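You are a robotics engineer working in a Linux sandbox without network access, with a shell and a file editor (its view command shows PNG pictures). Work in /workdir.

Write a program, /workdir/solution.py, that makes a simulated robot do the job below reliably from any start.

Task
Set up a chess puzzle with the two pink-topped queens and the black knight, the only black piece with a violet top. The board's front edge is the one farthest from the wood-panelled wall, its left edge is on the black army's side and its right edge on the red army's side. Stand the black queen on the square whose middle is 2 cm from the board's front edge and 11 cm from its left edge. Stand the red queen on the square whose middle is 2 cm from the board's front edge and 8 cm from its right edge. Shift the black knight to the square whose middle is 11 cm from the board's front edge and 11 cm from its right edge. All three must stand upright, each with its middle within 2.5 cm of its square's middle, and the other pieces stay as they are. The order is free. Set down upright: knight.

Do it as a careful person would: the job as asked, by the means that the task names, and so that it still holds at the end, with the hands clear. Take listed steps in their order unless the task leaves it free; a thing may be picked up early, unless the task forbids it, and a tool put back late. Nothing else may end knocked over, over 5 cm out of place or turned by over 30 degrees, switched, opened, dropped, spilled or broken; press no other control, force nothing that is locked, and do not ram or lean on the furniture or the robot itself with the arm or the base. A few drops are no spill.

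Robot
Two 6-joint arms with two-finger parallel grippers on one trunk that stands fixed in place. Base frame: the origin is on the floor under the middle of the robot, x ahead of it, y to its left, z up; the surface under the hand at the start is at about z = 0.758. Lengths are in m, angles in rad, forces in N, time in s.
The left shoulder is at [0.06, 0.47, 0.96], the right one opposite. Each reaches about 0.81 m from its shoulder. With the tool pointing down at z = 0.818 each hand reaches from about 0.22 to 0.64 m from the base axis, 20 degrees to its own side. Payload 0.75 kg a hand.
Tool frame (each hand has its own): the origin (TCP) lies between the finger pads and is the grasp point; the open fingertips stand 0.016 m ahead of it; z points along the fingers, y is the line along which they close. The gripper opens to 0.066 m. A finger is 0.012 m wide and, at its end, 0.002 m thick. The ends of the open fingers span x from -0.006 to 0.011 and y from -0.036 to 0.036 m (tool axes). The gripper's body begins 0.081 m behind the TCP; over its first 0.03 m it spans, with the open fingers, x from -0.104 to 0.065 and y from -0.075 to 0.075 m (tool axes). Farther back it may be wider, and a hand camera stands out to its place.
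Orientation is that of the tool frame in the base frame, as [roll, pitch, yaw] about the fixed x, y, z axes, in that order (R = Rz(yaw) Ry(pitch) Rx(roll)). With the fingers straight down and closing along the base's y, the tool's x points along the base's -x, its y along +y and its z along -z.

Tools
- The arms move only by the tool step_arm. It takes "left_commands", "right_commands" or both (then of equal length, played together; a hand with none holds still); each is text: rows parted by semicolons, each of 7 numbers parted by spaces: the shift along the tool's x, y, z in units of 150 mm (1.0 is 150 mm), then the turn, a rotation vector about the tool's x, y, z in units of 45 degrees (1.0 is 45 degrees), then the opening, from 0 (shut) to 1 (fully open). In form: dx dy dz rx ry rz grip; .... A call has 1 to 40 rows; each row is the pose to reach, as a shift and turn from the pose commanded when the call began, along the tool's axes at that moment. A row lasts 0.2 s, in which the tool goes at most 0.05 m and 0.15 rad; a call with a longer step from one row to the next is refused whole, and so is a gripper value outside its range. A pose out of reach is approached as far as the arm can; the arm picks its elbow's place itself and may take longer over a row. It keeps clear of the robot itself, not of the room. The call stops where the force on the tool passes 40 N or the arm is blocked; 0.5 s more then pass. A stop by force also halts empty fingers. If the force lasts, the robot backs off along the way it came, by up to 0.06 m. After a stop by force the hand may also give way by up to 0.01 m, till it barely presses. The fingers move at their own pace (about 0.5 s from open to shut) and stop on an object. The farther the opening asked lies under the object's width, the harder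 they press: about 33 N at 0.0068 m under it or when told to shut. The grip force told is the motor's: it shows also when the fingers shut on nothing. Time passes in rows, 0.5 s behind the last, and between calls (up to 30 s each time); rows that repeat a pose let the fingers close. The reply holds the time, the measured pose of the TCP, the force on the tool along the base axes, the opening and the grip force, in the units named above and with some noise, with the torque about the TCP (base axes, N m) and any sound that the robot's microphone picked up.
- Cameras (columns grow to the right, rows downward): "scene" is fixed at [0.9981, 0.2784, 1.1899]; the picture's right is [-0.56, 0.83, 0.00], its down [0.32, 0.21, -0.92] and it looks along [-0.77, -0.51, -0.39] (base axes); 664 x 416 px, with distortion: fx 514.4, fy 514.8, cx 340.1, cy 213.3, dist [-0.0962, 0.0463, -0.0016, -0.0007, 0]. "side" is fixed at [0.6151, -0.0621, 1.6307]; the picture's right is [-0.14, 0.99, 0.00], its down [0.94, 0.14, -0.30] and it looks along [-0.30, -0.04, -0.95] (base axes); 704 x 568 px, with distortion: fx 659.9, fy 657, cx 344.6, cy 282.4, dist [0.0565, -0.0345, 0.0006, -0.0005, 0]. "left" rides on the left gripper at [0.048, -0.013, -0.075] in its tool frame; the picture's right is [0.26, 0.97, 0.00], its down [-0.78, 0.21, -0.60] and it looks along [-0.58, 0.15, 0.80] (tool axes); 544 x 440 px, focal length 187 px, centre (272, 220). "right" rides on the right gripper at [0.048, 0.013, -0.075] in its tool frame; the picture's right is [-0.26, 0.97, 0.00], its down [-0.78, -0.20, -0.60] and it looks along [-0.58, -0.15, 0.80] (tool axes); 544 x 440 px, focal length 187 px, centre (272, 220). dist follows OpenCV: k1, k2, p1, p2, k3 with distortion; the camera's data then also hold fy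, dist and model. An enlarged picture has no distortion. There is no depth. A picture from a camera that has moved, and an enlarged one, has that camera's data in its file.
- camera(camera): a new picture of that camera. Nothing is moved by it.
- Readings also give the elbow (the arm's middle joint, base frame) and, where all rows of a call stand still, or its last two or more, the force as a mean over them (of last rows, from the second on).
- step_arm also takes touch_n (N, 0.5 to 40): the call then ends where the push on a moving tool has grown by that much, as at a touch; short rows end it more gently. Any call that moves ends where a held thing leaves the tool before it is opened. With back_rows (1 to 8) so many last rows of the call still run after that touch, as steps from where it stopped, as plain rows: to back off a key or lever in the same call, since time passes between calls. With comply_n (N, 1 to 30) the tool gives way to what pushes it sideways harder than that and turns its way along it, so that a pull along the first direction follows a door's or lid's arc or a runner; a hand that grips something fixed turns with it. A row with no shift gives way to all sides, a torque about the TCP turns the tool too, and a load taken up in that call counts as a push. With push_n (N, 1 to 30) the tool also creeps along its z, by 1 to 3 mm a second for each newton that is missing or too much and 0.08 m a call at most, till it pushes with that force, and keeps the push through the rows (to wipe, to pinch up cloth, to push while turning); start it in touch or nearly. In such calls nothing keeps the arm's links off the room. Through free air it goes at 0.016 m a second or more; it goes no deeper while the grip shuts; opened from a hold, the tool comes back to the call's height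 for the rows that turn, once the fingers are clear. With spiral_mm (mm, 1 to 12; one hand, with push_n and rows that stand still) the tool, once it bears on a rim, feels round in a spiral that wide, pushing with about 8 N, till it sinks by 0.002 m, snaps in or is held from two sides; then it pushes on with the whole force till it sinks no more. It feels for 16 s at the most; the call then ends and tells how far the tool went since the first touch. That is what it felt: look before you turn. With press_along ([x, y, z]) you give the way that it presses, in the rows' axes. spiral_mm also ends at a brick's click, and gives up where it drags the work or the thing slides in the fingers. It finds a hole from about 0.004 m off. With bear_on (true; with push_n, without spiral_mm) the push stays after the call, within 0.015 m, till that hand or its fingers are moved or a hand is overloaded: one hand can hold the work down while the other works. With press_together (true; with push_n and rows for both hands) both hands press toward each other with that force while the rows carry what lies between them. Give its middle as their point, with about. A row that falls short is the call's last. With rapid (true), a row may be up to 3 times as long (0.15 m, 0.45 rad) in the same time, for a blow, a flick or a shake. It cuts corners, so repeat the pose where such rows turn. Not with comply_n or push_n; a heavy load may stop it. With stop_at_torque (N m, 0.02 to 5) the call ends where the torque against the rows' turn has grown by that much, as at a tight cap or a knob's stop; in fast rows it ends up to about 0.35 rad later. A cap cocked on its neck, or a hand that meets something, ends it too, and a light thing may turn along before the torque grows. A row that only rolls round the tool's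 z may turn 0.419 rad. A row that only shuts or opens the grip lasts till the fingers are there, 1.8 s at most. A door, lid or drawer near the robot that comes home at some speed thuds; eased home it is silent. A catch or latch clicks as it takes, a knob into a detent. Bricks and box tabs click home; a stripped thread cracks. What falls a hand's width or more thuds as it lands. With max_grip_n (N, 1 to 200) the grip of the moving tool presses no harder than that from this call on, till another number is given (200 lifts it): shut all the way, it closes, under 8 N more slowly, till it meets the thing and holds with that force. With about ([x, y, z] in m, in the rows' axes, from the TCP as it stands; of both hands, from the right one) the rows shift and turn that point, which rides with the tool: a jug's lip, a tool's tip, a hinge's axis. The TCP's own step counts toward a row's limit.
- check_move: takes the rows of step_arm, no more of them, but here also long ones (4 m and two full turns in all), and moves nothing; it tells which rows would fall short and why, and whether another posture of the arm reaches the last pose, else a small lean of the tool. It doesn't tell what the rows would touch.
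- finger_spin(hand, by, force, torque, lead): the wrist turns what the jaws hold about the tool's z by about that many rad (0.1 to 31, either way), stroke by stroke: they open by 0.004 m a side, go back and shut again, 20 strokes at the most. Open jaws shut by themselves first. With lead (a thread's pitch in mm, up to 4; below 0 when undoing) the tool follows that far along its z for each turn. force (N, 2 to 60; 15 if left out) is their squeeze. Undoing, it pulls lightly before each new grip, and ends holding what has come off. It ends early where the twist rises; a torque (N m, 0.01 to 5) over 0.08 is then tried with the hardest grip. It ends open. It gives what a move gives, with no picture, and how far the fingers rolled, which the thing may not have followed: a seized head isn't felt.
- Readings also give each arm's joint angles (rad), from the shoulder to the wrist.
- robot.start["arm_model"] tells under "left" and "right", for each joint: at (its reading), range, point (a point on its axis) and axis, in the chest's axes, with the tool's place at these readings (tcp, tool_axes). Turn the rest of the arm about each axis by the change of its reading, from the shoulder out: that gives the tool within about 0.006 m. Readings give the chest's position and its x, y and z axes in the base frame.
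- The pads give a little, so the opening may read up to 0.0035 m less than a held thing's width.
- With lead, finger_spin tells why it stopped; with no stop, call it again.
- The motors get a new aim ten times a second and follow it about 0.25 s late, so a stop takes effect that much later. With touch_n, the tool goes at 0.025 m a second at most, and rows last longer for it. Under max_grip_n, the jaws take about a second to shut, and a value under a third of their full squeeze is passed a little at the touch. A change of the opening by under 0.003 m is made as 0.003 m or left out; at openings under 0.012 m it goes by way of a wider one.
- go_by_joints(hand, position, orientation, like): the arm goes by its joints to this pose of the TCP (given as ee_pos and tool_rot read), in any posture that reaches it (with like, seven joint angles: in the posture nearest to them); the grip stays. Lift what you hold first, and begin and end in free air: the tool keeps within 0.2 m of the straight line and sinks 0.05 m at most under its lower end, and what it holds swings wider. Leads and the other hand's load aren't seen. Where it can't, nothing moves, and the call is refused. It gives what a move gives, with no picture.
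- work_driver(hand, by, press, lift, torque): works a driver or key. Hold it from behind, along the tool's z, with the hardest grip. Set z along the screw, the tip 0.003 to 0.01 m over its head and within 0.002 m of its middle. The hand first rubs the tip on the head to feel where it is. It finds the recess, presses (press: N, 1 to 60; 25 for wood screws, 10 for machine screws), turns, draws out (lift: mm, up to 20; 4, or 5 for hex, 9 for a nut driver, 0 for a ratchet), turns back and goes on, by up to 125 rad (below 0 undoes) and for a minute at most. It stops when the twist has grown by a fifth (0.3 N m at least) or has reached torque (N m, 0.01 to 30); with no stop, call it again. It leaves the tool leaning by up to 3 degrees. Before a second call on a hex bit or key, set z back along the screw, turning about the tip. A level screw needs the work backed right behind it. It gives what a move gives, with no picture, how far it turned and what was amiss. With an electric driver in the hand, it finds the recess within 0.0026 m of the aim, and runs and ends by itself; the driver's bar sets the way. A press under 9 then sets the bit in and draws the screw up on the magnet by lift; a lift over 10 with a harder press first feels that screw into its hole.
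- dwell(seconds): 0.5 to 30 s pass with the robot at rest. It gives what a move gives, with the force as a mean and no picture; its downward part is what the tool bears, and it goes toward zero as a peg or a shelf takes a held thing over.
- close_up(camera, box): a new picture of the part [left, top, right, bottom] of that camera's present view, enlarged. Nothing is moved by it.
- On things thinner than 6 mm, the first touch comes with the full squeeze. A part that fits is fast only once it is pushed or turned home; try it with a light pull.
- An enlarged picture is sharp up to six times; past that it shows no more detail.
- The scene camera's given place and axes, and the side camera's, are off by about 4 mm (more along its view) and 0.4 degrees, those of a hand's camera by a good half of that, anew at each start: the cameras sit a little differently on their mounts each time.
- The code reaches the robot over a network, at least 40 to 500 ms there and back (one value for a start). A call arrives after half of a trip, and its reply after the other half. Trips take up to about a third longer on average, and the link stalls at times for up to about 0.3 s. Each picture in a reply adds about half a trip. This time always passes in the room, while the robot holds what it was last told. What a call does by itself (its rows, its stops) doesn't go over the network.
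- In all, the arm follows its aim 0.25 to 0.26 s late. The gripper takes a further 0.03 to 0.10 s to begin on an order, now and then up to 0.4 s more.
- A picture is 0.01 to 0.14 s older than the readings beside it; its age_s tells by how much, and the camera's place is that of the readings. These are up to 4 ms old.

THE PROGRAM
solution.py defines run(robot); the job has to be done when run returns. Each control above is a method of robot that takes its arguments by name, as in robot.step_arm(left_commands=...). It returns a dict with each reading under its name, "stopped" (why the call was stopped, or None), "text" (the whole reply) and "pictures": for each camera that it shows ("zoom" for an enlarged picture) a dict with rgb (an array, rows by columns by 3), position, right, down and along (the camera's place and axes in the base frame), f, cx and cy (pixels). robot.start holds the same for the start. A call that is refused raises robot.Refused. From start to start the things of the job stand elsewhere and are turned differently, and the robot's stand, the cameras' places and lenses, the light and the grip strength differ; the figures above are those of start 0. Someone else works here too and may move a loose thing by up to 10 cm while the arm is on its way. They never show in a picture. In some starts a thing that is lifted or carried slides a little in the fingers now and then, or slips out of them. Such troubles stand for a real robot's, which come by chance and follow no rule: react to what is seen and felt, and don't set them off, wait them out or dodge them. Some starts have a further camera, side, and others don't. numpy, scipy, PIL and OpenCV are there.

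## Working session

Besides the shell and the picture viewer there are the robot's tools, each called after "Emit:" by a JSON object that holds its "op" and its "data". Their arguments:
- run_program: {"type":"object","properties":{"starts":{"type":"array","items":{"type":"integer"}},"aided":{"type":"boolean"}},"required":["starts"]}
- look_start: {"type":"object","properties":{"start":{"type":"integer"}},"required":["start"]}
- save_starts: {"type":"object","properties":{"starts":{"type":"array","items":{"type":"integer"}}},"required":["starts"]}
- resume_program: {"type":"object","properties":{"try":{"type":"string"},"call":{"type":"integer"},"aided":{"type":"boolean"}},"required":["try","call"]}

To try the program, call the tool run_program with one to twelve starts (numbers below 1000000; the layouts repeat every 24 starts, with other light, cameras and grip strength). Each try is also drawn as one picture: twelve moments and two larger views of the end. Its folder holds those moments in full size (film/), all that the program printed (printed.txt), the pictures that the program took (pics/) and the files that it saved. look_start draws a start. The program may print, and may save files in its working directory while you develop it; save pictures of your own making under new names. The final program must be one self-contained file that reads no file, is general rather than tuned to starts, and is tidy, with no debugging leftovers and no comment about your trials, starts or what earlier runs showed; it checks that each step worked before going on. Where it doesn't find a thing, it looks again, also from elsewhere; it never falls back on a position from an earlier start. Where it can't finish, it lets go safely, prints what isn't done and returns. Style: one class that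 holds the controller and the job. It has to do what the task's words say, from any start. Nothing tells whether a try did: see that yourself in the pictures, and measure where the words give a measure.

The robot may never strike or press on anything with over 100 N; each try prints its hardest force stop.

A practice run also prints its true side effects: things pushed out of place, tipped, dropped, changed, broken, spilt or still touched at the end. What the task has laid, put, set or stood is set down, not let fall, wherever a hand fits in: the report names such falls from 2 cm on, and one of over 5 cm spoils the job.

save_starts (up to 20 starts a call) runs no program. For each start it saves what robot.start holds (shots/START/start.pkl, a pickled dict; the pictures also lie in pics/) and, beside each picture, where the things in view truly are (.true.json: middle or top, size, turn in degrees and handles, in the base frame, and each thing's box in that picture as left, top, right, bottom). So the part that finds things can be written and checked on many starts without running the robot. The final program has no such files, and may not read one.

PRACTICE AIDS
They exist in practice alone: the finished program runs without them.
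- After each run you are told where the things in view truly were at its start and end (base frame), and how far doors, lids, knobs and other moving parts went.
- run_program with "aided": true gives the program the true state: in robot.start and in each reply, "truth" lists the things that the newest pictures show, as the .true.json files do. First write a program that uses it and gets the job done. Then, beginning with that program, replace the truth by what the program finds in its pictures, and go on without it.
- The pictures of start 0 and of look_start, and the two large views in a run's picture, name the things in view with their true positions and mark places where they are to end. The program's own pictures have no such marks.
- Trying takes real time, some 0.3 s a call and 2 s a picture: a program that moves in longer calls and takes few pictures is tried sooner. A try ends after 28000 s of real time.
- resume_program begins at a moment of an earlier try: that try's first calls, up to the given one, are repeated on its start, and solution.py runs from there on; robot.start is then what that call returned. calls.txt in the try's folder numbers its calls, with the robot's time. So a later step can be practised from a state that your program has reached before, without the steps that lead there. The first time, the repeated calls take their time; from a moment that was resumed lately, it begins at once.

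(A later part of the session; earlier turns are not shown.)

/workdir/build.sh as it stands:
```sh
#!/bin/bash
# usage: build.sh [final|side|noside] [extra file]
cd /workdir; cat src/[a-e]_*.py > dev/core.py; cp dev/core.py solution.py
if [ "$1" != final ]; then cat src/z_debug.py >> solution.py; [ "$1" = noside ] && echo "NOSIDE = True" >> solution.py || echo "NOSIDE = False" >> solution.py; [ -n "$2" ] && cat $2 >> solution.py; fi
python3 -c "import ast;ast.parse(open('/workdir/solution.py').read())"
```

```bash
cd /workdir && cat src/c_cam.py
```

```text
    # ------------------------------------------------------------------ cameras

    @staticmethod
    def make_view(picture, name):
        """A picture without distortion, with its camera's pose as told."""
        focus = np.array([picture["f"], picture.get("fy", picture["f"])], float)
        centre = np.array([picture["cx"], picture["cy"]]) - 0.5
        rgb = np.ascontiguousarray(picture["rgb"], np.uint8)
        if picture.get("dist") is not None:
            matrix = np.array([[focus[0], 0, centre[0]], [0, focus[1], centre[1]], [0, 0, 1]])
            rgb = cv2.undistort(rgb, matrix, np.array(picture["dist"], float))
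        rgb = rgb.astype(np.float32)
        axes = np.array([picture["right"], picture["down"], picture["along"]]).T
        return SimpleNamespace(
            name=name, rgb=rgb, hsv=cv2.cvtColor(cv2.GaussianBlur(rgb, (0, 0), 0.6) / 256, cv2.COLOR_RGB2HSV),
            size=np.array(rgb.shape[1::-1]), focus=focus, centre=centre,
            p=np.array(picture["position"], float), R=turn(turn_vector(axes)))

    def camera_pose(self, name):
        if name in self.fixed:
            return self.fixed[name].p, self.fixed[name].R
        p, R = self.true_pose()
        return p + R @ self.arm.mount[0], R @ self.arm.mount[1]

    def look(self, name=None):
        """A new picture with its camera's true pose; by default from the working hand."""
        name = name or self.arm.side
        view = self.make_view(self.robot.camera(camera=name)["pictures"][name], name)
        view.p, view.R = self.camera_pose(name)
        return view

    def look_closely(self, point, radius, name=None):
        """An enlarged picture of what lies round a point, or None if that is out of view."""
        name = name or self.arm.side
        picture = self.robot.start["pictures"][name]
        p, R = self.camera_pose(name)
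        local = (point - p) @ R
        if local[2] < 0.02:
            return None
        flat = local[:2] / local[2]
        bulge = 1 + picture["dist"][0] * min(flat @ flat, 1) if picture.get("dist") is not None else 1
        middle = flat * bulge * picture["f"] + [picture["cx"], picture["cy"]]
        size = np.array(np.shape(picture["rgb"])[1::-1])
        if (middle < 0).any() or (middle > size).any():
            return None
        half = size * np.clip(picture["f"] * radius * np.sqrt(1 + flat @ flat) / local[2] / size[1], 1 / 12, 0.45)
        middle = np.clip(middle, half, size - half)
        box = np.r_[middle - half, middle + half].round().astype(int).tolist()
        view = self.make_view(self.robot.close_up(camera=name, box=box)["pictures"]["zoom"], name)
        view.p, view.R = p, R
        return view

    def covered(self, view, pieces):
        """A mask of the pixels that these pieces and the camera's own fingers hide."""
        bodies = [self.prism(piece, 0.0015) for piece in pieces]
        if view.name in self.arms:
            finger = np.array([[x, y, z] for z, xs, ys in ((0.017, (-0.003, 0.009), (-0.001, 0.004)),
                                                           (-0.04, (-0.024, 0.021), (0.005, 0.028)))
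                               for x in xs for y in ys]) + [0, self.arm.gap / 2, 0]
            p, R = self.true_pose()
            bodies += [p + (finger * [1, side, 1]) @ R.T for side in (-1, 1)]
        mask = np.zeros(view.rgb.shape[:2], np.uint8)
        for corners in bodies:
            ahead = corners[(corners - view.p) @ view.R[:, 2] > 0.004]
            if len(ahead) > 2:
                pixels = np.clip(project(view, ahead), -2e4, 2e4).round().astype(np.int32)
                cv2.fillConvexPoly(mask, cv2.convexHull(pixels), 1)
        return mask

    def calibrate_mount(self, views):
        """Find how the camera sits on the hand from the open fingers' outline; tell whether that worked."""
        arm = self.arm
        lines = FINGER_OUTLINE + [0, arm.gap / 2, 0]
        lines = np.concatenate([lines, lines[:, ::-1] * [1, -1, 1]])
        along = np.repeat(lines[:, 1] - lines[:, 0], 12, 0)
        points = np.repeat(lines[:, 0], 12, 0) + along * np.tile(np.linspace(0.12, 0.88, 12), 6)[:, None]
        camera = SimpleNamespace(p=arm.mount[0], R=arm.mount[1], focus=views[0].focus, centre=views[0].centre)
        normal = unit((project(camera, points + 0.01 * along) - project(camera, points))[:, ::-1] * [1, -1])
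        # The fingers stay put while the background changes, so only they are dark in every picture.
        bright = np.max([view.rgb.mean(2) for view in views], 0)

        def contrast(image, pixels):
            return sample(image, pixels + 2 * normal) - sample(image, pixels - 2 * normal)

        steps = np.arange(-0.010, 0.0101, 0.001)
        shifts = np.stack(np.meshgrid(steps, steps, steps), -1).reshape(-1, 3)
        shift = shifts[contrast(np.minimum(bright, 130), project(camera, points - shifts[:, None])).sum(1).argmax()]
        for reach in (4.0, 3.0):
            pixels = project(camera, points - shift)
            profiles = sample(bright, pixels[:, None] + normal[:, None] * np.linspace(-reach, reach, 31)[:, None])
            edge = pixels + normal * reach * steepest_rise(profiles)[:, None]
            good = contrast(bright, edge) > 35
            fit = least_squares(lambda s: np.r_[((project(camera, points - s) - edge) * normal).sum(1) * good, 50 * s],
                                shift, loss="cauchy", f_scale=0.5, x_scale=0.001)
            shift = fit.x
        good &= np.abs(fit.fun[:-3]) < 1
        if (good.reshape(2, -1).mean(1) < 0.55).any():
            return False
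        arm.mount = (arm.mount[0] + shift, arm.mount[1])
        arm.offsets[6:9] -= shift
        return True

    # ------------------------------------------------------------------ the board

    @staticmethod
    def board_pattern():
        """The squares' middles, which are light, and points on the light ones' edges with inward normals."""
        squares, light, edges, normals = [], [], [], []
        for rank in range(8):
            half = -1 if rank < 4 else 1
            pitch, shift = FILES_OF_HALF[half]
            for file in range(8):
                middle = np.array([(rank - 3.5) * SQUARE + half * HALF_SEAM, (file - 3.5) * pitch + shift, 0])
                squares.append(middle)
                light.append((rank + file) % 2 == 0)
                for inward in np.array([[1, 0, 0], [-1, 0, 0], [0, 1, 0], [0, -1, 0]]):
                    if light[-1] and not (rank in (3, 4) and inward[0] == half):
                        for part in (-0.3, -0.1, 0.1, 0.3):
                            edges.append(middle + (part * np.cross(UP, inward) - inward / 2) * [SQUARE, pitch, 0])
                            normals.append(inward)
        return np.array(squares), np.array(light), np.array(edges), np.array(normals, float)

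    def from_board(self, points):
        return self.board[0] + np.asarray(points) @ self.board[1].T

    def to_board(self, points):
        return (points - self.board[0]) @ self.board[1]

    @staticmethod
    def shades(rgb):
        """1 for the colour of a light square, -1 for that of a red one, else 0."""
        r, g, b = np.moveaxis(rgb, -1, 0)
        light = (g > 0.78 * r) & (g < 1.2 * r) & (b > 0.52 * r) & (b < 1.15 * r) & (r > 75)
        red = (g < 0.66 * r) & (g > 0.2 * r) & (b > 0.6 * g) & (b < 0.7 * r) & (r > 45)
        return light.astype(np.float32) - red

    def match_board(self, view):
        """The board's rough pose in a view, but for half a turn, or None."""
        tops = [(kind, outline.mean(0)) for kind in KINDS.values() for outline in self.blobs(view, kind)]
        pawns = [pixel for kind, pixel in tops if kind.name == "pawn"]
        if len(pawns) < 4:
            return None
        cell = 0.004
        grid = np.stack(np.meshgrid(*[np.arange(-62, 63) * cell] * 2, [0]), -1)[:, :, 0]
        patch = grid[20:-20, 20:-20]
        shades, best = self.shades(view.rgb), (0, None)
        for z in np.arange(0.70, 0.87, 0.02):
            middle = on_level(view, np.median(pawns, 0), z + KINDS["pawn"].height) * [1, 1, 0] + z * UP
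            feet = np.array([on_level(view, pixel, z + kind.height) for kind, pixel in tops])
            near = feet[np.linalg.norm(feet - middle, axis=1) < 0.3]
            if len(near) < 4:
                continue
            middle[:2] = np.percentile(near, [10, 90], axis=0).mean(0)[:2]
            flat = sample(shades, project(view, middle + grid))
            bins = np.arange(-62.5, 63) * cell
            crowd = np.histogram2d(*(near - middle).T[1::-1], [bins, bins])[0].astype(np.float32)
            for yaw in np.radians(np.arange(0, 180, 3)):
                index = np.floor((patch @ turn(yaw * UP))[..., :2] / (SQUARE + HALF_SEAM / 4))
                inside = ((index >= -4) & (index < 4)).all(-1).astype(np.float32)
                pattern = (inside * (1 - 2 * (index.sum(-1) % 2))).astype(np.float32)
                score = cv2.matchTemplate(flat, pattern, cv2.TM_CCORR) + 25 * cv2.matchTemplate(crowd, inside, cv2.TM_CCORR)
                row, column = np.unravel_index(score.argmax(), score.shape)
                if score.max() > best[0]:
                    best = (score.max(), (middle + grid[row + 42, column + 42], turn(yaw * UP)))
        return best[1]

    @staticmethod
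    def displaced(view, pivot, change):
        """The view with its camera shifted by change[:3] and turned about the pivot by change[3:]."""
        rotation = turn(change[3:])
        pose = {"p": pivot + change[:3] + rotation @ (view.p - pivot), "R": rotation @ view.R}
        return SimpleNamespace(**{**vars(view), **pose})

    def rough_registration(self, view, pivot, cov):
        """Among likely displacements of the camera, the one that best matches squares and tops."""
        quarters = np.array([[x, y, 0] for x in (-0.007, 0.007) for y in (-0.007, 0.007)])
        marks = [(self.shades(view.rgb), self.from_board((self.squares[:, None] + quarters).reshape(-1, 3)),
                  np.repeat(2.0 * self.light - 1, 4))]
        for kind in KINDS.values():
            tops = [piece.p for piece in self.pieces if piece.kind is kind]
            if tops:
                marks.append((cv2.inRange(view.hsv, kind.low, kind.high), np.array(tops), 3 / 255))
        best, root = np.zeros(6), np.linalg.cholesky(cov)
        for spread in (1.3, 0.5, 0.2):
            changes = best + spread * self.random.normal(size=(3000, 6)) @ root.T
            changes[0] = best
            rotations = Rotation.from_rotvec(changes[:, 3:]).as_matrix()
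            score = -0.3 * (np.linalg.solve(root, changes.T) ** 2).sum(0)
            for image, points, weight in marks:
                moved = pivot + (points - pivot - changes[:, None, :3]) @ rotations
                score += (sample(image, project(view, moved)) * weight).sum(1)
            best = changes[score.argmax()]
        return best

    def register(self, view, pivot, cov, search=True):
        """Fit the camera to the squares' edges: its displacement and that one's covariance, or None."""
        points, inward = self.from_board(self.edges), self.edge_normals @ self.board[1].T
        prior = np.linalg.inv(np.linalg.cholesky(cov))
        change = self.rough_registration(view, pivot, cov) if search else np.zeros(6)
        for reach in (0.011, 0.008, 0.005, 0.003, 0.003):
            camera = self.displaced(view, pivot, change)
            across = points[:, None] + inward[:, None] * np.linspace(-reach, reach, 41)[:, None]
            where = steepest_rise(sample(view.rgb, project(camera, across))[..., 1])
            found = points + inward * reach * where[:, None]
            edge, inner, outer = (project(camera, found + inward * side) for side in (0, 0.004, -0.0025))
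            in_sight = sample(1 - self.covered(camera, self.pieces), edge) > 0
            good = (in_sight & (np.abs(where) < 0.9) & (self.shades(sample(view.rgb, inner)) > 0)
                    & (self.shades(sample(view.rgb, outer)) < 0))
            if good.sum() < 25:
                return None
            normal = unit((project(camera, found + 0.001 * np.cross(inward, UP)) - edge)[good, ::-1] * [1, -1])

            def miss(trial):
                return ((project(self.displaced(view, pivot, trial), points[good]) - edge[good]) * normal).sum(1)

            for _ in range(4):
                now = miss(change)
                slope = np.array([(miss(change + step) - now) / 1e-5 for step in 1e-5 * np.eye(6)]).T
                scale = max(0.7, 2 * np.median(np.abs(now)))
                weight = 1 / np.hypot(scale, now)
                rows = np.vstack([slope * weight[:, None], prior])
                change = change - np.linalg.lstsq(rows, np.r_[now * weight, prior @ change], rcond=None)[0]
        if (np.abs(miss(change)) < 1).sum() < max(25, 0.3 * in_sight.sum()) or np.linalg.norm(prior @ change) > 8:
            return None
        return change, np.linalg.inv(rows.T @ rows)

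    def register_hand(self):
        """Take a picture from the hand and, if it shows the board, learn the readings' error from it."""
        arm, view = self.arm, self.look()
        arm.offset_cov[12:, 12:] += np.diag([0.0004 ** 2] * 3 + [0.0012 ** 2] * 3)
        model = self.error_model(arm.q)[2]
        cov = model @ arm.offset_cov @ model.T + np.diag([0.0002 ** 2] * 3 + [0.001 ** 2] * 3)
        fit = self.register(view, self.true_pose()[0], cov, search=not arm.calibrated)
        view.registered = fit is not None
        if fit:
            gain = arm.offset_cov @ model.T @ np.linalg.inv(cov)
            arm.offsets += gain @ fit[0]
            arm.offset_cov -= gain @ (cov - fit[1]) @ gain.T
            view.p, view.R = self.camera_pose(arm.side)
        return view

    def board_from(self, view):
        """Take the board's pose from this view alone; tell whether it was found."""
        self.board = self.match_board(view)
        if self.board is None:
            return False
        slant = 0.01 if view.name in self.fixed else 0.06
        fit = self.register(view, self.board[0], np.diag([0.02 ** 2] * 3 + [slant ** 2] * 2 + [0.05 ** 2]), False)
        self.board = fit and (self.board[0] - fit[0][:3], turn(-fit[0][5] * UP) @ self.board[1])
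        return fit is not None

    def find_board(self):
        """Find the board with a fixed camera, or else with the hand's, sweeping the table."""
        for name in sorted(self.fixed):
            view = self.look(name)
            rough = self.match_board(view)
            if rough and self.board_from(self.look_closely(rough[0], 0.15, name) or view):
                return
        for heading in (0.45, 0.0, 0.9):
            p = self.arm.shoulder + [0.46 * np.cos(heading), 0.46 * np.sin(heading), 0.06]
            self.move((p, tool_axes(heading, 0.3)))
            if self.board_from(self.look()):
                self.arm.offset_cov[12:, 12:] += np.diag([0.02 ** 2] * 3 + [0, 0, 0.05 ** 2])
                return
        raise RuntimeError("the board was not found")

    def register_fixed(self):
        """Correct the fixed cameras' poses by the board; gives their enlarged pictures of it."""
        views = []
        for name, camera in self.fixed.items():
            view = self.look_closely(self.board[0], 0.15, name)
            fit = view and self.register(view, self.board[0], np.diag([0.008 ** 2] * 3 + [0.008 ** 2] * 3))
            if fit:
                views.append(self.displaced(view, self.board[0], fit[0]))
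                camera.p, camera.R = views[-1].p, views[-1].R
        return views

    def measure_mat(self, views):
        """Find the front edge of the dark mat that the board lies on."""
        ys = -BOARD_HALF - np.arange(0.0, 0.3, 0.002)
        lines = np.array([[[x, y, -BOARD_THICKNESS] for y in ys] for x in np.linspace(-0.12, 0.12, 13)])
        found = []
        for view in views:
            pixels = project(view, self.from_board(lines))
            r, _, b = np.moveaxis(sample(view.rgb, pixels), -1, 0)
            wood = (r > 90) & (r > 1.08 * b) | (r > 240)
            mat = ~wood & (sample(1 - self.covered(view, self.pieces), pixels) > 0)
            for line_wood, line_mat in zip(wood, mat):
                found += [ys[i] for i in range(6, len(ys) - 8) if line_mat[i - 6:i].all() and line_wood[i:i + 8].all()]
        if len(found) < 5:
            raise RuntimeError("the edge of the mat was not found")
        self.mat_front = np.median(found)

    def surfaces(self, points):
        """For board, mat and table: how far each point lies outside it, and its height."""
        local = self.to_board(points)
        beyond = np.abs(local[..., :2]) - BOARD_HALF
        board = np.linalg.norm(np.maximum(beyond, 0), axis=-1) + np.minimum(beyond.max(-1), 0)
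        outside = np.stack([board, self.mat_front - local[..., 1], -np.ones_like(board)], -1)
        return outside, self.board[0][2] - np.cumsum([0, BOARD_THICKNESS, MAT_THICKNESS])

    def level(self, point):
        """The height of the surface under a point."""
        outside, heights = self.surfaces(point)
        return heights[outside <= 0].max()
```

```bash
cd /workdir && cat src/d_pieces.py src/e_job.py src/z_debug.py
```

```text
    # ------------------------------------------------------------------ seeing the pieces

    @staticmethod
    def prism(piece, margin=0.0):
        """The corners of a piece: those of its top, then those of its foot."""
        kind = piece.kind
        angles = np.arange(kind.corners) * 2 * np.pi / kind.corners
        ring = (kind.radius + margin) * np.stack([np.cos(angles), np.sin(angles), 0 * angles], -1)
        return piece.p + np.vstack([ring + margin * UP, ring - kind.height * UP]) @ piece.R.T

    @staticmethod
    def middle(piece):
        return piece.p - piece.kind.height / 2 * piece.R[:, 2]

    @staticmethod
    def blobs(view, kind):
        """The outlines of the patches that have the colour of this kind's top."""
        mask = cv2.inRange(view.hsv, kind.low, kind.high)
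        mask = cv2.morphologyEx(mask, cv2.MORPH_OPEN, cv2.getStructuringElement(cv2.MORPH_CROSS, (3, 3)))
        outlines = cv2.findContours(mask, cv2.RETR_EXTERNAL, cv2.CHAIN_APPROX_NONE)[0]
        return [outline[:, 0].astype(float) for outline in outlines if cv2.contourArea(outline) >= 10]

    @staticmethod
    def sharpen(view, outline):
        """Points of a patch's outline, moved onto the edge where its colour ends."""
        normal = unit((np.roll(outline, 2, 0) - np.roll(outline, -2, 0))[:, ::-1] * [1, -1])
        keep = slice(None, None, 1 + len(outline) // 120)
        outline, normal = outline[keep], normal[keep]
        colours = sample(view.rgb, outline[:, None] + normal[:, None] * np.linspace(-2, 3, 21)[:, None])
        profiles = (colours * unit(colours[:, -1] - colours[:, 0])[:, None]).sum(-1)
        return outline + normal * (0.5 + 2.5 * steepest_rise(profiles))[:, None]

    def standing_in(self, view, kind):
        """The pieces of a kind whose whole tops show in this view as they would on a standing piece."""
        found = []
        area = kind.corners / 2 * kind.radius ** 2 * np.sin(2 * np.pi / kind.corners)
        for outline in self.blobs(view, kind):
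            if (outline < 2).any() or (outline > view.size - 3).any():
                continue
            edge, fits = self.sharpen(view, outline), []
            for z in self.surfaces(self.board[0])[1]:
                flat = on_level(view, edge, z + kind.height)
                moments = cv2.moments((1000 * (flat - flat[0])[:, :2]).astype(np.float32))
                size = moments["m00"] / 1e6 / area
                if not 0.72 < size < 1.3:
                    continue
                top = flat[0] + np.array([moments["m10"], moments["m01"], 0]) / moments["m00"] / 1000
                spokes = (flat - top) @ [1, 1j, 0]
                if abs(self.level(top) - z) < 0.001 and np.percentile(np.abs(spokes), 95) < 1.25 * kind.radius:
                    spin = np.angle(((np.abs(spokes) - np.abs(spokes).mean()) * np.exp(1j * kind.corners * np.angle(spokes))).sum())
                    sight = view.p - top
                    weight = (sight[2] / (sight @ sight)) ** 2 * view.focus[0] / (0.01 + np.log(size) ** 2)
                    fits.append(SimpleNamespace(kind=kind, p=top, R=turn(spin / kind.corners * UP), weight=weight, size=size))
            if fits:
                found.append(min(fits, key=lambda fit: abs(np.log(fit.size))))
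        return found

    def standing(self, views, kind):
        """The standing pieces of a kind, merged over the views; the best seen come first."""
        sightings = sorted((piece for view in views for piece in self.standing_in(view, kind)), key=lambda s: -s.weight)
        groups = []
        for sighting in sightings:
            group = next((g for g in groups if np.linalg.norm(g[0].p - sighting.p) < 0.014), None)
            if group:
                group.append(sighting)
            else:
                groups.append([sighting])
        return [SimpleNamespace(kind=kind, R=group[0].R, sightings=len(group),
                                p=np.average([s.p for s in group], 0, [s.weight for s in group]))
                for group in groups]

    def redness(self, piece, views):
        """How red a standing piece's body is (black below 0.2, red above), or None if it doesn't show.

        The glossy sides mirror the ground when seen from above, so steep views are left out.
        """
        values = []
        for view in views:
            sight = view.p - piece.p
            if unit(sight)[2] > 0.8:
                continue
            toward = unit(sight * [1, 1, 0])
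            points = np.array([piece.p + 0.009 * turn(angle * UP) @ toward - depth * UP
                               for angle in (-0.6, -0.3, 0, 0.3, 0.6) for depth in (0.006, 0.009, 0.012, 0.016)])
            nearer = [other for other in self.pieces if (other.p - piece.p) @ toward > 0.012]
            pixels = project(view, points)
            r, g, _ = sample(view.rgb, pixels)[sample(1 - self.covered(view, nearer), pixels) > 0].T
            values += list((r - g) / (r + g + 40))
        return np.median(values) if len(values) >= 5 else None

    def fit_top(self, piece, view, play, slant):
        """Fit a piece's pose to its top's outline in an enlarged view; tell whether that worked.

        play is how far the top may lie from where it is thought to be along each base axis,
        slant how far the piece may be tilted from that.
        """
        kind = piece.kind
        outlines = [o for o in self.blobs(view, kind) if len(o) > 40] if view else []
        if not outlines:
            return False
        expected = project(view, piece.p)
        outline = min(outlines, key=lambda o: np.linalg.norm(o.mean(0) - expected) / len(o))
        edge = self.sharpen(view, outline)
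        edge = edge[((edge > 3) & (edge < view.size - 4)).all(1)]
        if len(edge) < 25:
            return False
        sight, sector = rays(view, edge), 2 * np.pi / kind.corners

        def pose(x):
            return piece.p + x[:3], piece.R @ turn([x[3], x[4], 0]) @ turn(x[5] * UP)

        def miss(x):
            p, R = pose(x)
            eye, ray = (view.p - p) @ R, sight @ R
            spokes = (eye - ray * eye[2] / ray[:, 2:]) @ [1, 1j, 0]
            off = np.abs(spokes) * np.cos(np.angle(spokes) % sector - sector / 2) - kind.radius * np.cos(sector / 2)
            return off / 0.0002

        def cost(x):
            off = miss(x)
            return np.r_[np.sign(off) * np.sqrt(np.log1p(off ** 2) * 60 / len(off)), x[:3] / play, x[3:5] / slant]

        ray, play = unit(sight.mean(0)), np.asarray(play, float)
        depth = (ray / play ** 2) @ (piece.p - view.p) / ((ray / play ** 2) @ ray)
        fit = min((least_squares(cost, np.r_[view.p + depth * ray - piece.p, 0, 0, spin], max_nfev=40,
                                 x_scale=[0.001] * 3 + [0.05] * 3) for spin in (0, sector / 3, -sector / 3)),
                  key=lambda result: result.cost)
        if np.mean(np.abs(miss(fit.x)) < 2) < 0.6 or np.abs(fit.fun[-5:]).max() > 4:
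            return False
        piece.p, piece.R = pose(fit.x)
        return True

    def survey_views(self):
        """Pictures of the board from the hand at varied poses; they also calibrate the arm."""
        views = []
        self.arm.opening = FULL_GAP
        for x, y, distance, swing in ((0.02, 0.0, 0.20, 0.0), (0.04, 0.05, 0.16, 0.6), (-0.07, 0.02, 0.17, 0.0),
                                      (-0.05, -0.10, 0.16, 0.3), (0.03, -0.12, 0.16, -0.9), (0.03, -0.27, 0.16, 0.0),
                                      (0.10, -0.27, 0.14, 0.5), (0.0, -0.2, 0.20, -0.4), (0.08, -0.05, 0.22, 0.0)):
            self.travel(*self.raised(*self.viewpoint(self.from_board([x, y, 0]), distance, swing)))
            views.append(self.register_hand())
            if len(views) >= 6 and sum(view.registered for view in views) >= 4 and self.calibrate_mount(views):
                self.arm.calibrated = True
                return [view for view in views if view.registered]
        raise RuntimeError("the hand's camera could not be calibrated on the board")

    def orient_board(self, views):
        """Turn the board's frame so that its x points to the red army; tell whether the armies were told apart."""
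        sides = {False: [], True: []}
        for piece in self.pieces:
            redness = self.redness(piece, views)
            if redness is not None:
                sides[bool(self.to_board(piece.p)[0] > 0)].append(redness)
        if min(map(len, sides.values())) < 3:
            return False
        if np.median(sides[True]) < np.median(sides[False]):
            self.board = (self.from_board([0, FILES_OF_HALF[-1][1], 0]), self.board[1] @ turn(np.pi * UP))
        return True

    def survey(self):
        """Find the board, calibrate the cameras and map the pieces."""
        self.find_board()
        self.mat_front = -BOARD_HALF
        views = self.register_fixed()
        self.pieces = [piece for kind in KINDS.values() for piece in self.standing(views, kind)]
        if not self.orient_board(views):
            raise RuntimeError("the armies were not told apart")
        views = self.register_fixed()
        wide = [self.look(name) for name in self.fixed]
        hand = self.survey_views()
        self.measure_mat(hand)
        views += hand + wide
        self.pieces = [piece for kind in KINDS.values() for piece in self.standing(views, kind)]
        for name in GOALS:
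            army, kind = name.split()
            rated = [(self.redness(piece, views), piece) for piece in self.pieces if piece.kind.name == kind]
            rated = [(value, piece) for value, piece in rated if value is not None and (value > 0.2) == (army == "red")]
            self.named[name] = max(rated, key=lambda pair: pair[1].sightings)[1]

    # ------------------------------------------------------------------ planning

    def hand_spheres(self, p, R, gap):
        """Spheres (x, y, z, radius) that cover the hand at this pose and opening."""
        back = np.array([0.0015, 0.005, 0.009, 0.014, 0.02, 0.027, 0.035, 0.045, 0.058, 0.072, 0.086])
        taper = np.minimum(back, 0.055)
        radius = 0.0014 + 0.165 * taper
        finger = np.vstack([np.stack([x, gap / 2 + 0.103 * taper + radius, 0.0158 - back, radius], -1)
                            for x in (0.0085 + 0.205 * taper - 0.7 * radius, 0.003 - 0.08 * taper,
                                      -0.0025 - 0.37 * taper + 0.7 * radius)])
        mirror = 1 if self.arm.side == "right" else -1
        spheres = np.vstack([finger, finger * [1, -1, 1, 1], HAND_BODY * [1, mirror, 1, 1]])
        return np.c_[p + spheres[:, :3] @ R.T, spheres[:, 3]]

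    @staticmethod
    def piece_spheres(kind, p, R):
        depths = np.linspace(kind.radius, kind.height - kind.radius, 4)
        return np.c_[p - depths[:, None] * R[:, 2], np.full(4, kind.radius)]

    def obstacles(self, but):
        """Upright cylinders (x, y, top, radius) round all pieces but one."""
        cylinders = []
        for piece in self.pieces:
            if piece is not but and piece.R[2, 2] > 0.9:
                cylinders.append([*piece.p, piece.kind.radius])
            elif piece is not but:
                cylinders += list(self.piece_spheres(piece.kind, piece.p, piece.R) + [0, 0, 0.011, 0.004])
        return np.array(cylinders)

    @staticmethod
    def room(spheres, cylinders):
        """The least distance from the spheres to the cylinders."""
        aside = np.linalg.norm(spheres[:, None, :2] - cylinders[:, :2], axis=-1) - cylinders[:, 3]
        above = spheres[:, 2:3] - cylinders[:, 2]
        distance = np.hypot(np.maximum(aside, 0), np.maximum(above, 0)) + np.minimum(np.maximum(aside, above), 0)
        return (distance - spheres[:, 3:]).min()

    def headroom(self, spheres, cylinders, margin):
        """How far the spheres can sink before they meet anything within the margin of them."""
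        outside, heights = self.surfaces(spheres[:, :3])
        aside = np.linalg.norm(spheres[:, None, :2] - cylinders[:, :2], axis=-1) - cylinders[:, 3]
        near = np.hstack([outside, aside]) < spheres[:, 3:] + margin
        ground = np.where(near, np.r_[heights, cylinders[:, 2]], 0).max(1)
        return (spheres[:, 2] - spheres[:, 3] - ground).min()

    def pose_cost(self, p, R, gap, cylinders):
        """How awkward or cramped it is to work at this pose; infinite where it can't be done."""
        if not (self.reachable(p, R) and self.reachable(p + 0.045 * UP, R)):
            return np.inf
        spheres = self.hand_spheres(p, R, gap)
        room = self.room(spheres, cylinders)
        if room < 0.0005 or self.headroom(spheres[spheres[:, 3] > 0.004], cylinders[:0], 0.003) < 0.001:
            return np.inf
        strain = max(0, self.stretch(p, R) - 0.565) / (FULL_REACH - 0.565)
        return 8 * np.exp(-room / 0.004) + 3 * strain ** 3 + 0.15 * self.wrist_angles(p, R)[1] ** 2

    def plan_upright(self, piece, spot):
        """Tool poses to take a standing piece and to stand it on a spot. Both lean alike."""
        kind, cylinders = piece.kind, self.obstacles(piece)
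        gap, best = 2 * kind.radius + 0.014, (np.inf,)
        flats = np.pi / kind.corners * (2 - kind.corners % 2)
        square_on = bearing(piece.R[:, 0]) + np.pi / kind.corners + np.pi / 2
        for depth, penalty in ((0.018, 0), (0.013, 0.6), (0.009, 2)):
            for lean in np.radians(np.arange(0, 52, 3)):
                choices = []
                for point, taking in ((piece.p - depth * UP, True), (spot + (kind.height - depth) * UP, False)):
                    options = []
                    ahead = bearing(point - self.arm.shoulder)
                    for heading in ahead + wrap(square_on - ahead, np.pi / 30) + np.radians(np.arange(-120, 121, 6)):
                        R = tool_axes(heading, lean)
                        cost = self.pose_cost(point - R @ PINCH, R, gap, cylinders)
                        options.append((cost + taking * 25 * wrap(heading - square_on, flats) ** 2, (point - R @ PINCH, R)))
                    choices.append(min(options, key=lambda option: option[0]))
                cost = choices[0][0] + choices[1][0] + penalty + 2 * lean ** 2
                if cost < best[0]:
                    best = (cost, SimpleNamespace(take=choices[0][1], put=choices[1][1], gap=gap, spot=spot, cost=cost))
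        return best[1] if best[0] < np.inf else None

    def route(self, end):
        """Waypoints that carry the held piece to above a pose, round the other pieces and close over the ground."""
        start, piece = self.true_pose(), self.held.piece
        cylinders, best = self.obstacles(piece), (np.inf, None)
        rotation = turn_vector(end[1] @ start[1].T)
        detours = [anchor + 0.05 * turn(angle * UP) @ self.board[1][:, 0]
                   for anchor in (start[0], end[0]) for angle in np.arange(8) * np.pi / 4]
        for via in [(start[0] + end[0]) / 2] + detours:
            corners = np.array([start[0], via, end[0]]) * [1, 1, 0]
            marks = np.r_[0, np.cumsum(np.linalg.norm(np.diff(corners, axis=0), axis=1) + 1e-9)]
            poses, heights, crowding = [], [], 0
            for part in np.linspace(0, 1, int(max(marks[-1] / 0.006, np.linalg.norm(rotation) / 0.08)) + 2):
                p = np.array([np.interp(part * marks[-1], marks, axis) for axis in corners.T])
                R = turn(part * rotation) @ start[1]
                spheres = np.vstack([self.hand_spheres(p, R, self.arm.gap),
                                     self.piece_spheres(piece.kind, p + R @ self.held.p, R @ self.held.R)])
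                heights.append(CARRY_CLEARANCE - self.headroom(spheres, cylinders, 0.002))
                crowding += np.exp(-self.room(spheres + [0, 0, heights[-1], 0], cylinders) / 0.005)
                poses.append((p, R))
            heights = maximum_filter1d(heights, 5, mode="nearest")
            poses = [(p + height * UP, R) for (p, R), height in zip(poses, heights)]
            cost = marks[-1] + 5 * heights.max() + 2 * heights.mean() + 0.03 * crowding
            cost += 50 * max(0, max(self.stretch(*pose) for pose in poses) - FULL_REACH)
            if cost < best[0]:
                best = (cost, poses)
        return best[1]

    # ------------------------------------------------------------------ handling a piece

    def measure_standing(self, piece):
        self.register_hand()
        if not self.fit_top(piece, self.look_closely(piece.p, 0.024), (0.006, 0.006, 0.001), 0.004):
            raise RuntimeError("the piece is not where it was seen before")

    def measure_held(self):
        """See how the piece sits in the fingers."""
        held = self.held
        piece = held.piece
        p, R = self.true_pose()
        piece.p, piece.R = p + R @ held.p, R @ held.R
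        if not self.fit_top(piece, self.look_closely(piece.p, 0.024), (0.005, 0.005, 0.005), 0.15):
            raise RuntimeError("the piece is not seen in the fingers")
        held.p, held.R = R.T @ (piece.p - p), R.T @ piece.R

    def pick(self, piece, plan):
        R = plan.take[1]
        offset = plan.take[0] - piece.p
        self.arm.opening = plan.gap
        self.move((piece.p + offset + 0.032 * UP, R), step=0.01)
        self.measure_standing(piece)
        self.home_in(piece.p + offset + 0.028 * UP, R)
        self.move((piece.p + offset + 0.008 * UP, R), step=0.006)
        self.measure_standing(piece)
        self.home_in(piece.p + offset, R)
        self.set_opening(0.0, max_grip_n=GRIP_FORCE)
        if not 0.012 < self.arm.gap < 0.024:
            raise RuntimeError("the fingers did not close on the piece")
        p, R = self.true_pose()
        self.held = SimpleNamespace(piece=piece, p=R.T @ (piece.p - p), R=R.T @ piece.R)
        self.measure_held()
        self.move((p + CARRY_CLEARANCE * UP, R), step=0.005, fine=True)
        self.measure_held()

    def landing(self, plan):
        """The tool's pose at which the held piece stands on the plan's spot."""
        held, R = self.held, plan.put[1]
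        axis = R @ held.R[:, 2]
        R = turn(unit(np.cross(axis, UP)) * np.arccos(min(1, axis[2]))) @ R
        return plan.spot + held.piece.kind.height * UP - R @ held.p, R

    def place(self, plan):
        piece = self.held.piece
        self.move(*self.route(self.landing(plan)), step=0.012)
        for height in (0.005, -0.001):
            self.measure_held()
            self.register_hand()
            p, R = self.true_pose()
            piece.p, piece.R = p + R @ self.held.p, R @ self.held.R
            foot = piece.p - piece.kind.height * piece.R[:, 2]
            self.move((p + plan.spot - foot + height * UP, R), step=0.003, fine=True, touching=height < 0)
        self.measure_held()
        self.held = None
        self.set_opening(plan.gap)
        p, R = self.true_pose()
        self.move((p + 0.012 * UP, R), step=0.005, fine=True)
        self.move((p + 0.04 * UP, R), step=0.008)
        piece.p, piece.R = plan.spot + piece.kind.height * UP, turn(bearing(piece.R[:, 0]) * UP)
        self.measure_standing(piece)

    # ------------------------------------------------------------------ the job

    def goal(self, name):
        """The middle of the square that the task's measures name."""
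        return self.from_board(self.squares[np.linalg.norm(self.squares[:, :2] - GOALS[name], axis=1).argmin()])

    def run(self):
        for side in ("left", "right"):
            self.arm = self.arms[side]
            self.take_command()
            self.park()
        self.survey()
        for name in GOALS:
            piece = self.named[name]
            plan = self.plan_upright(piece, self.goal(name))
            self.travel(plan.take[0] + 0.045 * UP, plan.take[1])
            self.measure_standing(piece)
            plan = self.plan_upright(piece, self.goal(name))
            self.pick(piece, plan)
            self.place(plan)
        self.park()


def run(robot):
    ChessPuzzle(robot).run()


# ---- development wrapper
import pickle as _pk, time as _tm, traceback as _tb
np.set_printoptions(precision=1, suppress=True, linewidth=200)
_F = None
def _log(*a): print(*a, file=_F, flush=True)
class _Rec:
    def __init__(s, robot):
        s._r = robot; s.start = robot.start; s.Refused = robot.Refused; s.calls = []; s.truth = robot.start.get('truth', []); s.t = 0
        if NOSIDE: s.start['pictures'].pop('side', None)
    def __getattr__(s, name):
        def call(**k):
            r = getattr(s._r, name)(**k); s.truth = r.get('truth', []); s.t = r.get('t', s.t)
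            small = dict(r, pictures={n: dict(p, rgb=cv2.imencode('.png', p['rgb'])[1]) for n, p in r['pictures'].items()})
            s.calls.append((name, k, small))
            if r.get('stopped'): _log('   STOP', len(s.calls), r['stopped'])
            for l in r['text'].split('\n'):
                if 'sound' in l or 'heard' in l: _log('   SOUND', l)
            return r
        return call
def _tr(s, piece):
    m = s.middle(piece); c = [t for t in s.robot.truth if t['name'] == 'chess ' + piece.kind.name]
    out = 'mid %s tilt %.1f' % (m * 1000, np.degrees(np.arccos(min(1, piece.R[2, 2]))))
    if c:
        t = min(c, key=lambda t: np.linalg.norm(t['centre'] - m)); out += ' | err %s true tilt %s' % ((m - t['centre']) * 1000, t['tilt'])
    return out
def _pose(s, P):
    p, R = P; return '%s hd %.0f lean %.0f str %.0f' % (p * 1000, np.degrees(bearing(R[:, 1])) - 90, np.degrees(np.arctan2(-R[2, 0], -R[2, 2])), s.stretch(p, R) * 1000)
def _plan(s, a, r): return r and 'take %s put %s cost %.1f gap %.0f' % (_pose(s, r.take), _pose(s, r.put), r.cost, r.gap * 1000)
_SHOW = dict(
    move=lambda s, a, r: '%s err %s gap %.1f' % (_pose(s, a[-1]), (s.true_pose()[0] - a[-1][0]) * 1000, s.arm.gap * 1000),
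    register=lambda s, a, r: r and '%s %s %s' % (a[0].name, r[0][:3] * 1000, np.degrees(r[0][3:])),
    fit_top=lambda s, a, r: '%s %s' % (r, _tr(s, a[0])),
    measure_held=lambda s, a, r: s.held and '%s axis %s' % (s.held.p * 1000, s.held.R[:, 2] * 100),
    set_opening=lambda s, a, r: 'gap %.1f' % (s.arm.gap * 1000),
    calibrate_mount=lambda s, a, r: '%s %s' % (r, s.arm.mount[0] * 1000),
    plan_upright=_plan, plan_lying=_plan,
    route=lambda s, a, r: r and 'n %d z %s' % (len(r), np.array([p[2] for p, _ in r[::4]]) * 1000),
    survey=lambda s, a, r: 'board %s yaw %.1f mat %.0f n %d off %s ' % (s.board[0] * 1000, np.degrees(bearing(s.board[1][:, 0])), s.mat_front * 1000, len(s.pieces), s.arm.offsets * 1000) + ''.join('\n     %s %s' % (n, _tr(s, p)) for n, p in s.named.items()),
    locate=lambda s, a, r: '%s %s' % (a[0], _tr(s, s.named[a[0]])),
    fit_lying=lambda s, a, r: '%s %s' % (r, _tr(s, a[0])),
)
def _wrap(name, show):
    f = getattr(ChessPuzzle, name, None)
    if f is None: return
    def g(s, *a, **k):
        t = _tm.process_time()
        try: r = f(s, *a, **k)
        except RuntimeError as e:
            _log(len(s.robot.calls), name, 'RAISED', e); raise
        dt = _tm.process_time() - t
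        _log(len(s.robot.calls), name, ' '.join(x for x in k if k[x] is True), show(s, a, r), '(%.1fs)' % dt if dt > 1 else ''); return r
    setattr(ChessPuzzle, name, g)
for _n, _s in _SHOW.items(): _wrap(_n, _s)
def run(robot):
    global _F
    _F = open('log.txt', 'w'); rec = _Rec(robot); job = JOB(rec)
    try: job.run()
    except Exception as e:
        _log(_tb.format_exc()[-900:]); print('CRASH', repr(e))
        for c in rec.start['pictures']: rec.camera(camera=c)
    finally: _pk.dump((rec.start, rec.calls), open('calls.pkl', 'wb'))
JOB = ChessPuzzle
```

View /workdir/start0/pics/000_scene.png

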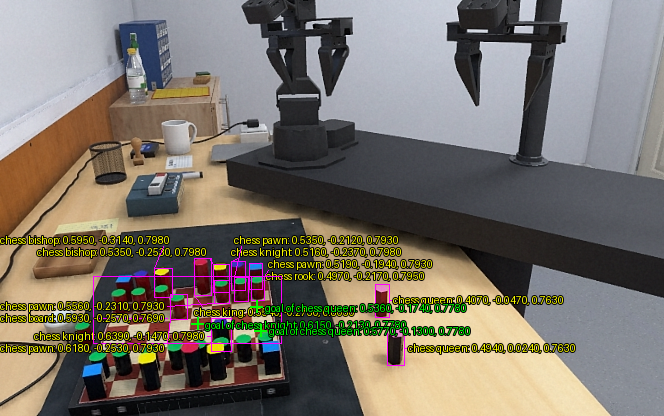

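```bash
cd /workdir && cat dev/common.py dev/t1.py; ./build.sh noside; ls runs
```

```text
import pickle, json, numpy as np, cv2, os
def load(s): return pickle.load(open(f'/workdir/shots/{s}/start.pkl','rb'))
def truth(s):
    out={}
    for c in ['scene','side','left','right']:
        p=f'/workdir/shots/{s}/pics/000_{c}.true.json'
        if not os.path.exists(p): continue
        for t in json.load(open(p))['things']:
            k=(t['name'],tuple(t.get('centre',t.get('top'))))
            out.setdefault(k,dict(t,cams=[]))['cams'].append(c)
    return list(out.values())
def montage(ims,cols,path,size=None):
    h=max(i.shape[0] for i in ims); w=max(i.shape[1] for i in ims)
    rows=(len(ims)+cols-1)//cols
    M=np.zeros((rows*h,cols*w,3),np.uint8)
    for k,i in enumerate(ims):
        M[k//cols*h:k//cols*h+i.shape[0],k%cols*w:k%cols*w+i.shape[1]]=i
    cv2.imwrite(path,M[...,::-1])
np.set_printoptions(precision=4,suppress=True,linewidth=170)
def proj(c,P):
    v=np.asarray(P,float)-c['position']; z=v@c['along']; x=v@c['right']/z; y=v@c['down']/z
    if 'dist' in c:
        k1,k2,p1,p2,k3=c['dist']; r=x*x+y*y; g=1+k1*r+k2*r*r+k3*r**3
        x,y=x*g+2*p1*x*y+p2*(r+2*x*x),y*g+p1*(r+2*y*y)+2*p2*x*y
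    return np.stack([c['cx']+c['f']*x,c['cy']+c.get('fy',c['f'])*y],-1)
import sys,time; sys.path.insert(0,'dev')
from common import *; from core import *
np.set_printoptions(precision=1)
for s in range(40):
    d=load(s); T=truth(s); j=ChessPuzzle(SimpleNamespace(start=d))
    e5=np.array([t for t in T if t['name']=='chess square e5'][0]['top']); line='%d '%s
    for cam in('scene','side'):
        j.pieces=[]; v=j.fixed[cam]; t=time.time(); r=j.match_board(v)
        ok=j.board_from(v)
        line+=f" | {cam} {r and (r[0]-e5-[.021,0,0])*1000} {ok} "
        if ok:
            j.mat_front=-0.2; j.pieces=[p for k in KINDS.values() for p in j.standing([v],k)]; o=j.orient_board([v])
            line+=f"{(j.board[0]-e5-[.021,0,0])*1000} {np.degrees(bearing(j.board[1][:,0])):.1f} {len(j.pieces)} {o}"
    print(line)
003_start5
004_start5
005_start0
005_start1
005_start27
005_start3
005_start38
005_start5
```

Emit:
{"op": "run_program", "data": {"starts": [0], "aided": true}}

```text
start 0: the program ran to its end; ended at 144 s after 105 calls; force stops 0; side effects: red queen is still touched; picture: runs/006_start0/film.png
truly, at the start (base frame, m): chess knight middle [0.639, -0.147, 0.798], turned -123.0 degrees; chess square e5 top [0.615, -0.213, 0.778], turned -135.0 degrees; chess queen middle [0.494, 0.024, 0.763], turned -170.0 degrees; chess square h4 top [0.577, -0.13, 0.778], turned -135.0 degrees; chess queen middle [0.407, -0.047, 0.763], turned 144.0 degrees; chess square h6 top [0.536, -0.174, 0.778], turned -135.0 degrees; chess rook middle [0.497, -0.217, 0.795], turned -136.0 degrees; chess knight middle [0.516, -0.237, 0.798], turned -105.0 degrees; chess pawn middle [0.519, -0.194, 0.793], turned -143.0 degrees; chess bishop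 middle [0.535, -0.253, 0.798], turned -49.0 degrees; chess pawn middle [0.535, -0.212, 0.793], turned 175.0 degrees; chess king middle [0.554, -0.273, 0.803], turned -93.0 degrees; chess pawn middle [0.556, -0.231, 0.793], turned -80.0 degrees; chess bishop middle [0.595, -0.314, 0.798], turned -77.0 degrees; chess board middle [0.593, -0.257, 0.769], turned -135.0 degrees; chess pawn middle [0.618, -0.253, 0.793], turned -141.0 degrees
truly, at the end (base frame, m): chess knight middle [0.618, -0.21, 0.798], turned -93.0 degrees; chess square e5 top [0.615, -0.213, 0.778], turned -135.0 degrees; chess queen middle [0.581, -0.128, 0.801], turned 155.0 degrees; chess square h4 top [0.577, -0.13, 0.778], turned -135.0 degrees; chess queen middle [0.405, -0.047, 0.776], turned 143.0 degrees; chess square h6 top [0.536, -0.174, 0.778], turned -135.0 degrees; chess pawn middle [0.519, -0.194, 0.793], turned -143.0 degrees; chess rook middle [0.497, -0.217, 0.795], turned -136.0 degrees; chess pawn middle [0.535, -0.212, 0.793], turned 175.0 degrees; chess pawn middle [0.616, -0.092, 0.793], turned -97.0 degrees; chess knight middle [0.516, -0.237, 0.798], turned -105.0 degrees; chess rook middle [0.632, -0.069, 0.795], turned -135.0 degrees; chess pawn middle [0.635, -0.111, 0.793], turned 15.0 degrees; chess pawn middle [0.556, -0.231, 0.793], turned -80.0 degrees; chess bishop middle [0.535, -0.253, 0.798], turned -49.0 degrees; chess pawn middle [0.655, -0.129, 0.793], turned -105.0 degrees
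truly, parts that move: chess board half turns from 0 (shut) to 180 (open) degrees: 0 at the start, 0 to 0 on the way, -0 at the end
CRASH RuntimeError('the piece is not seen in the fingers')
```

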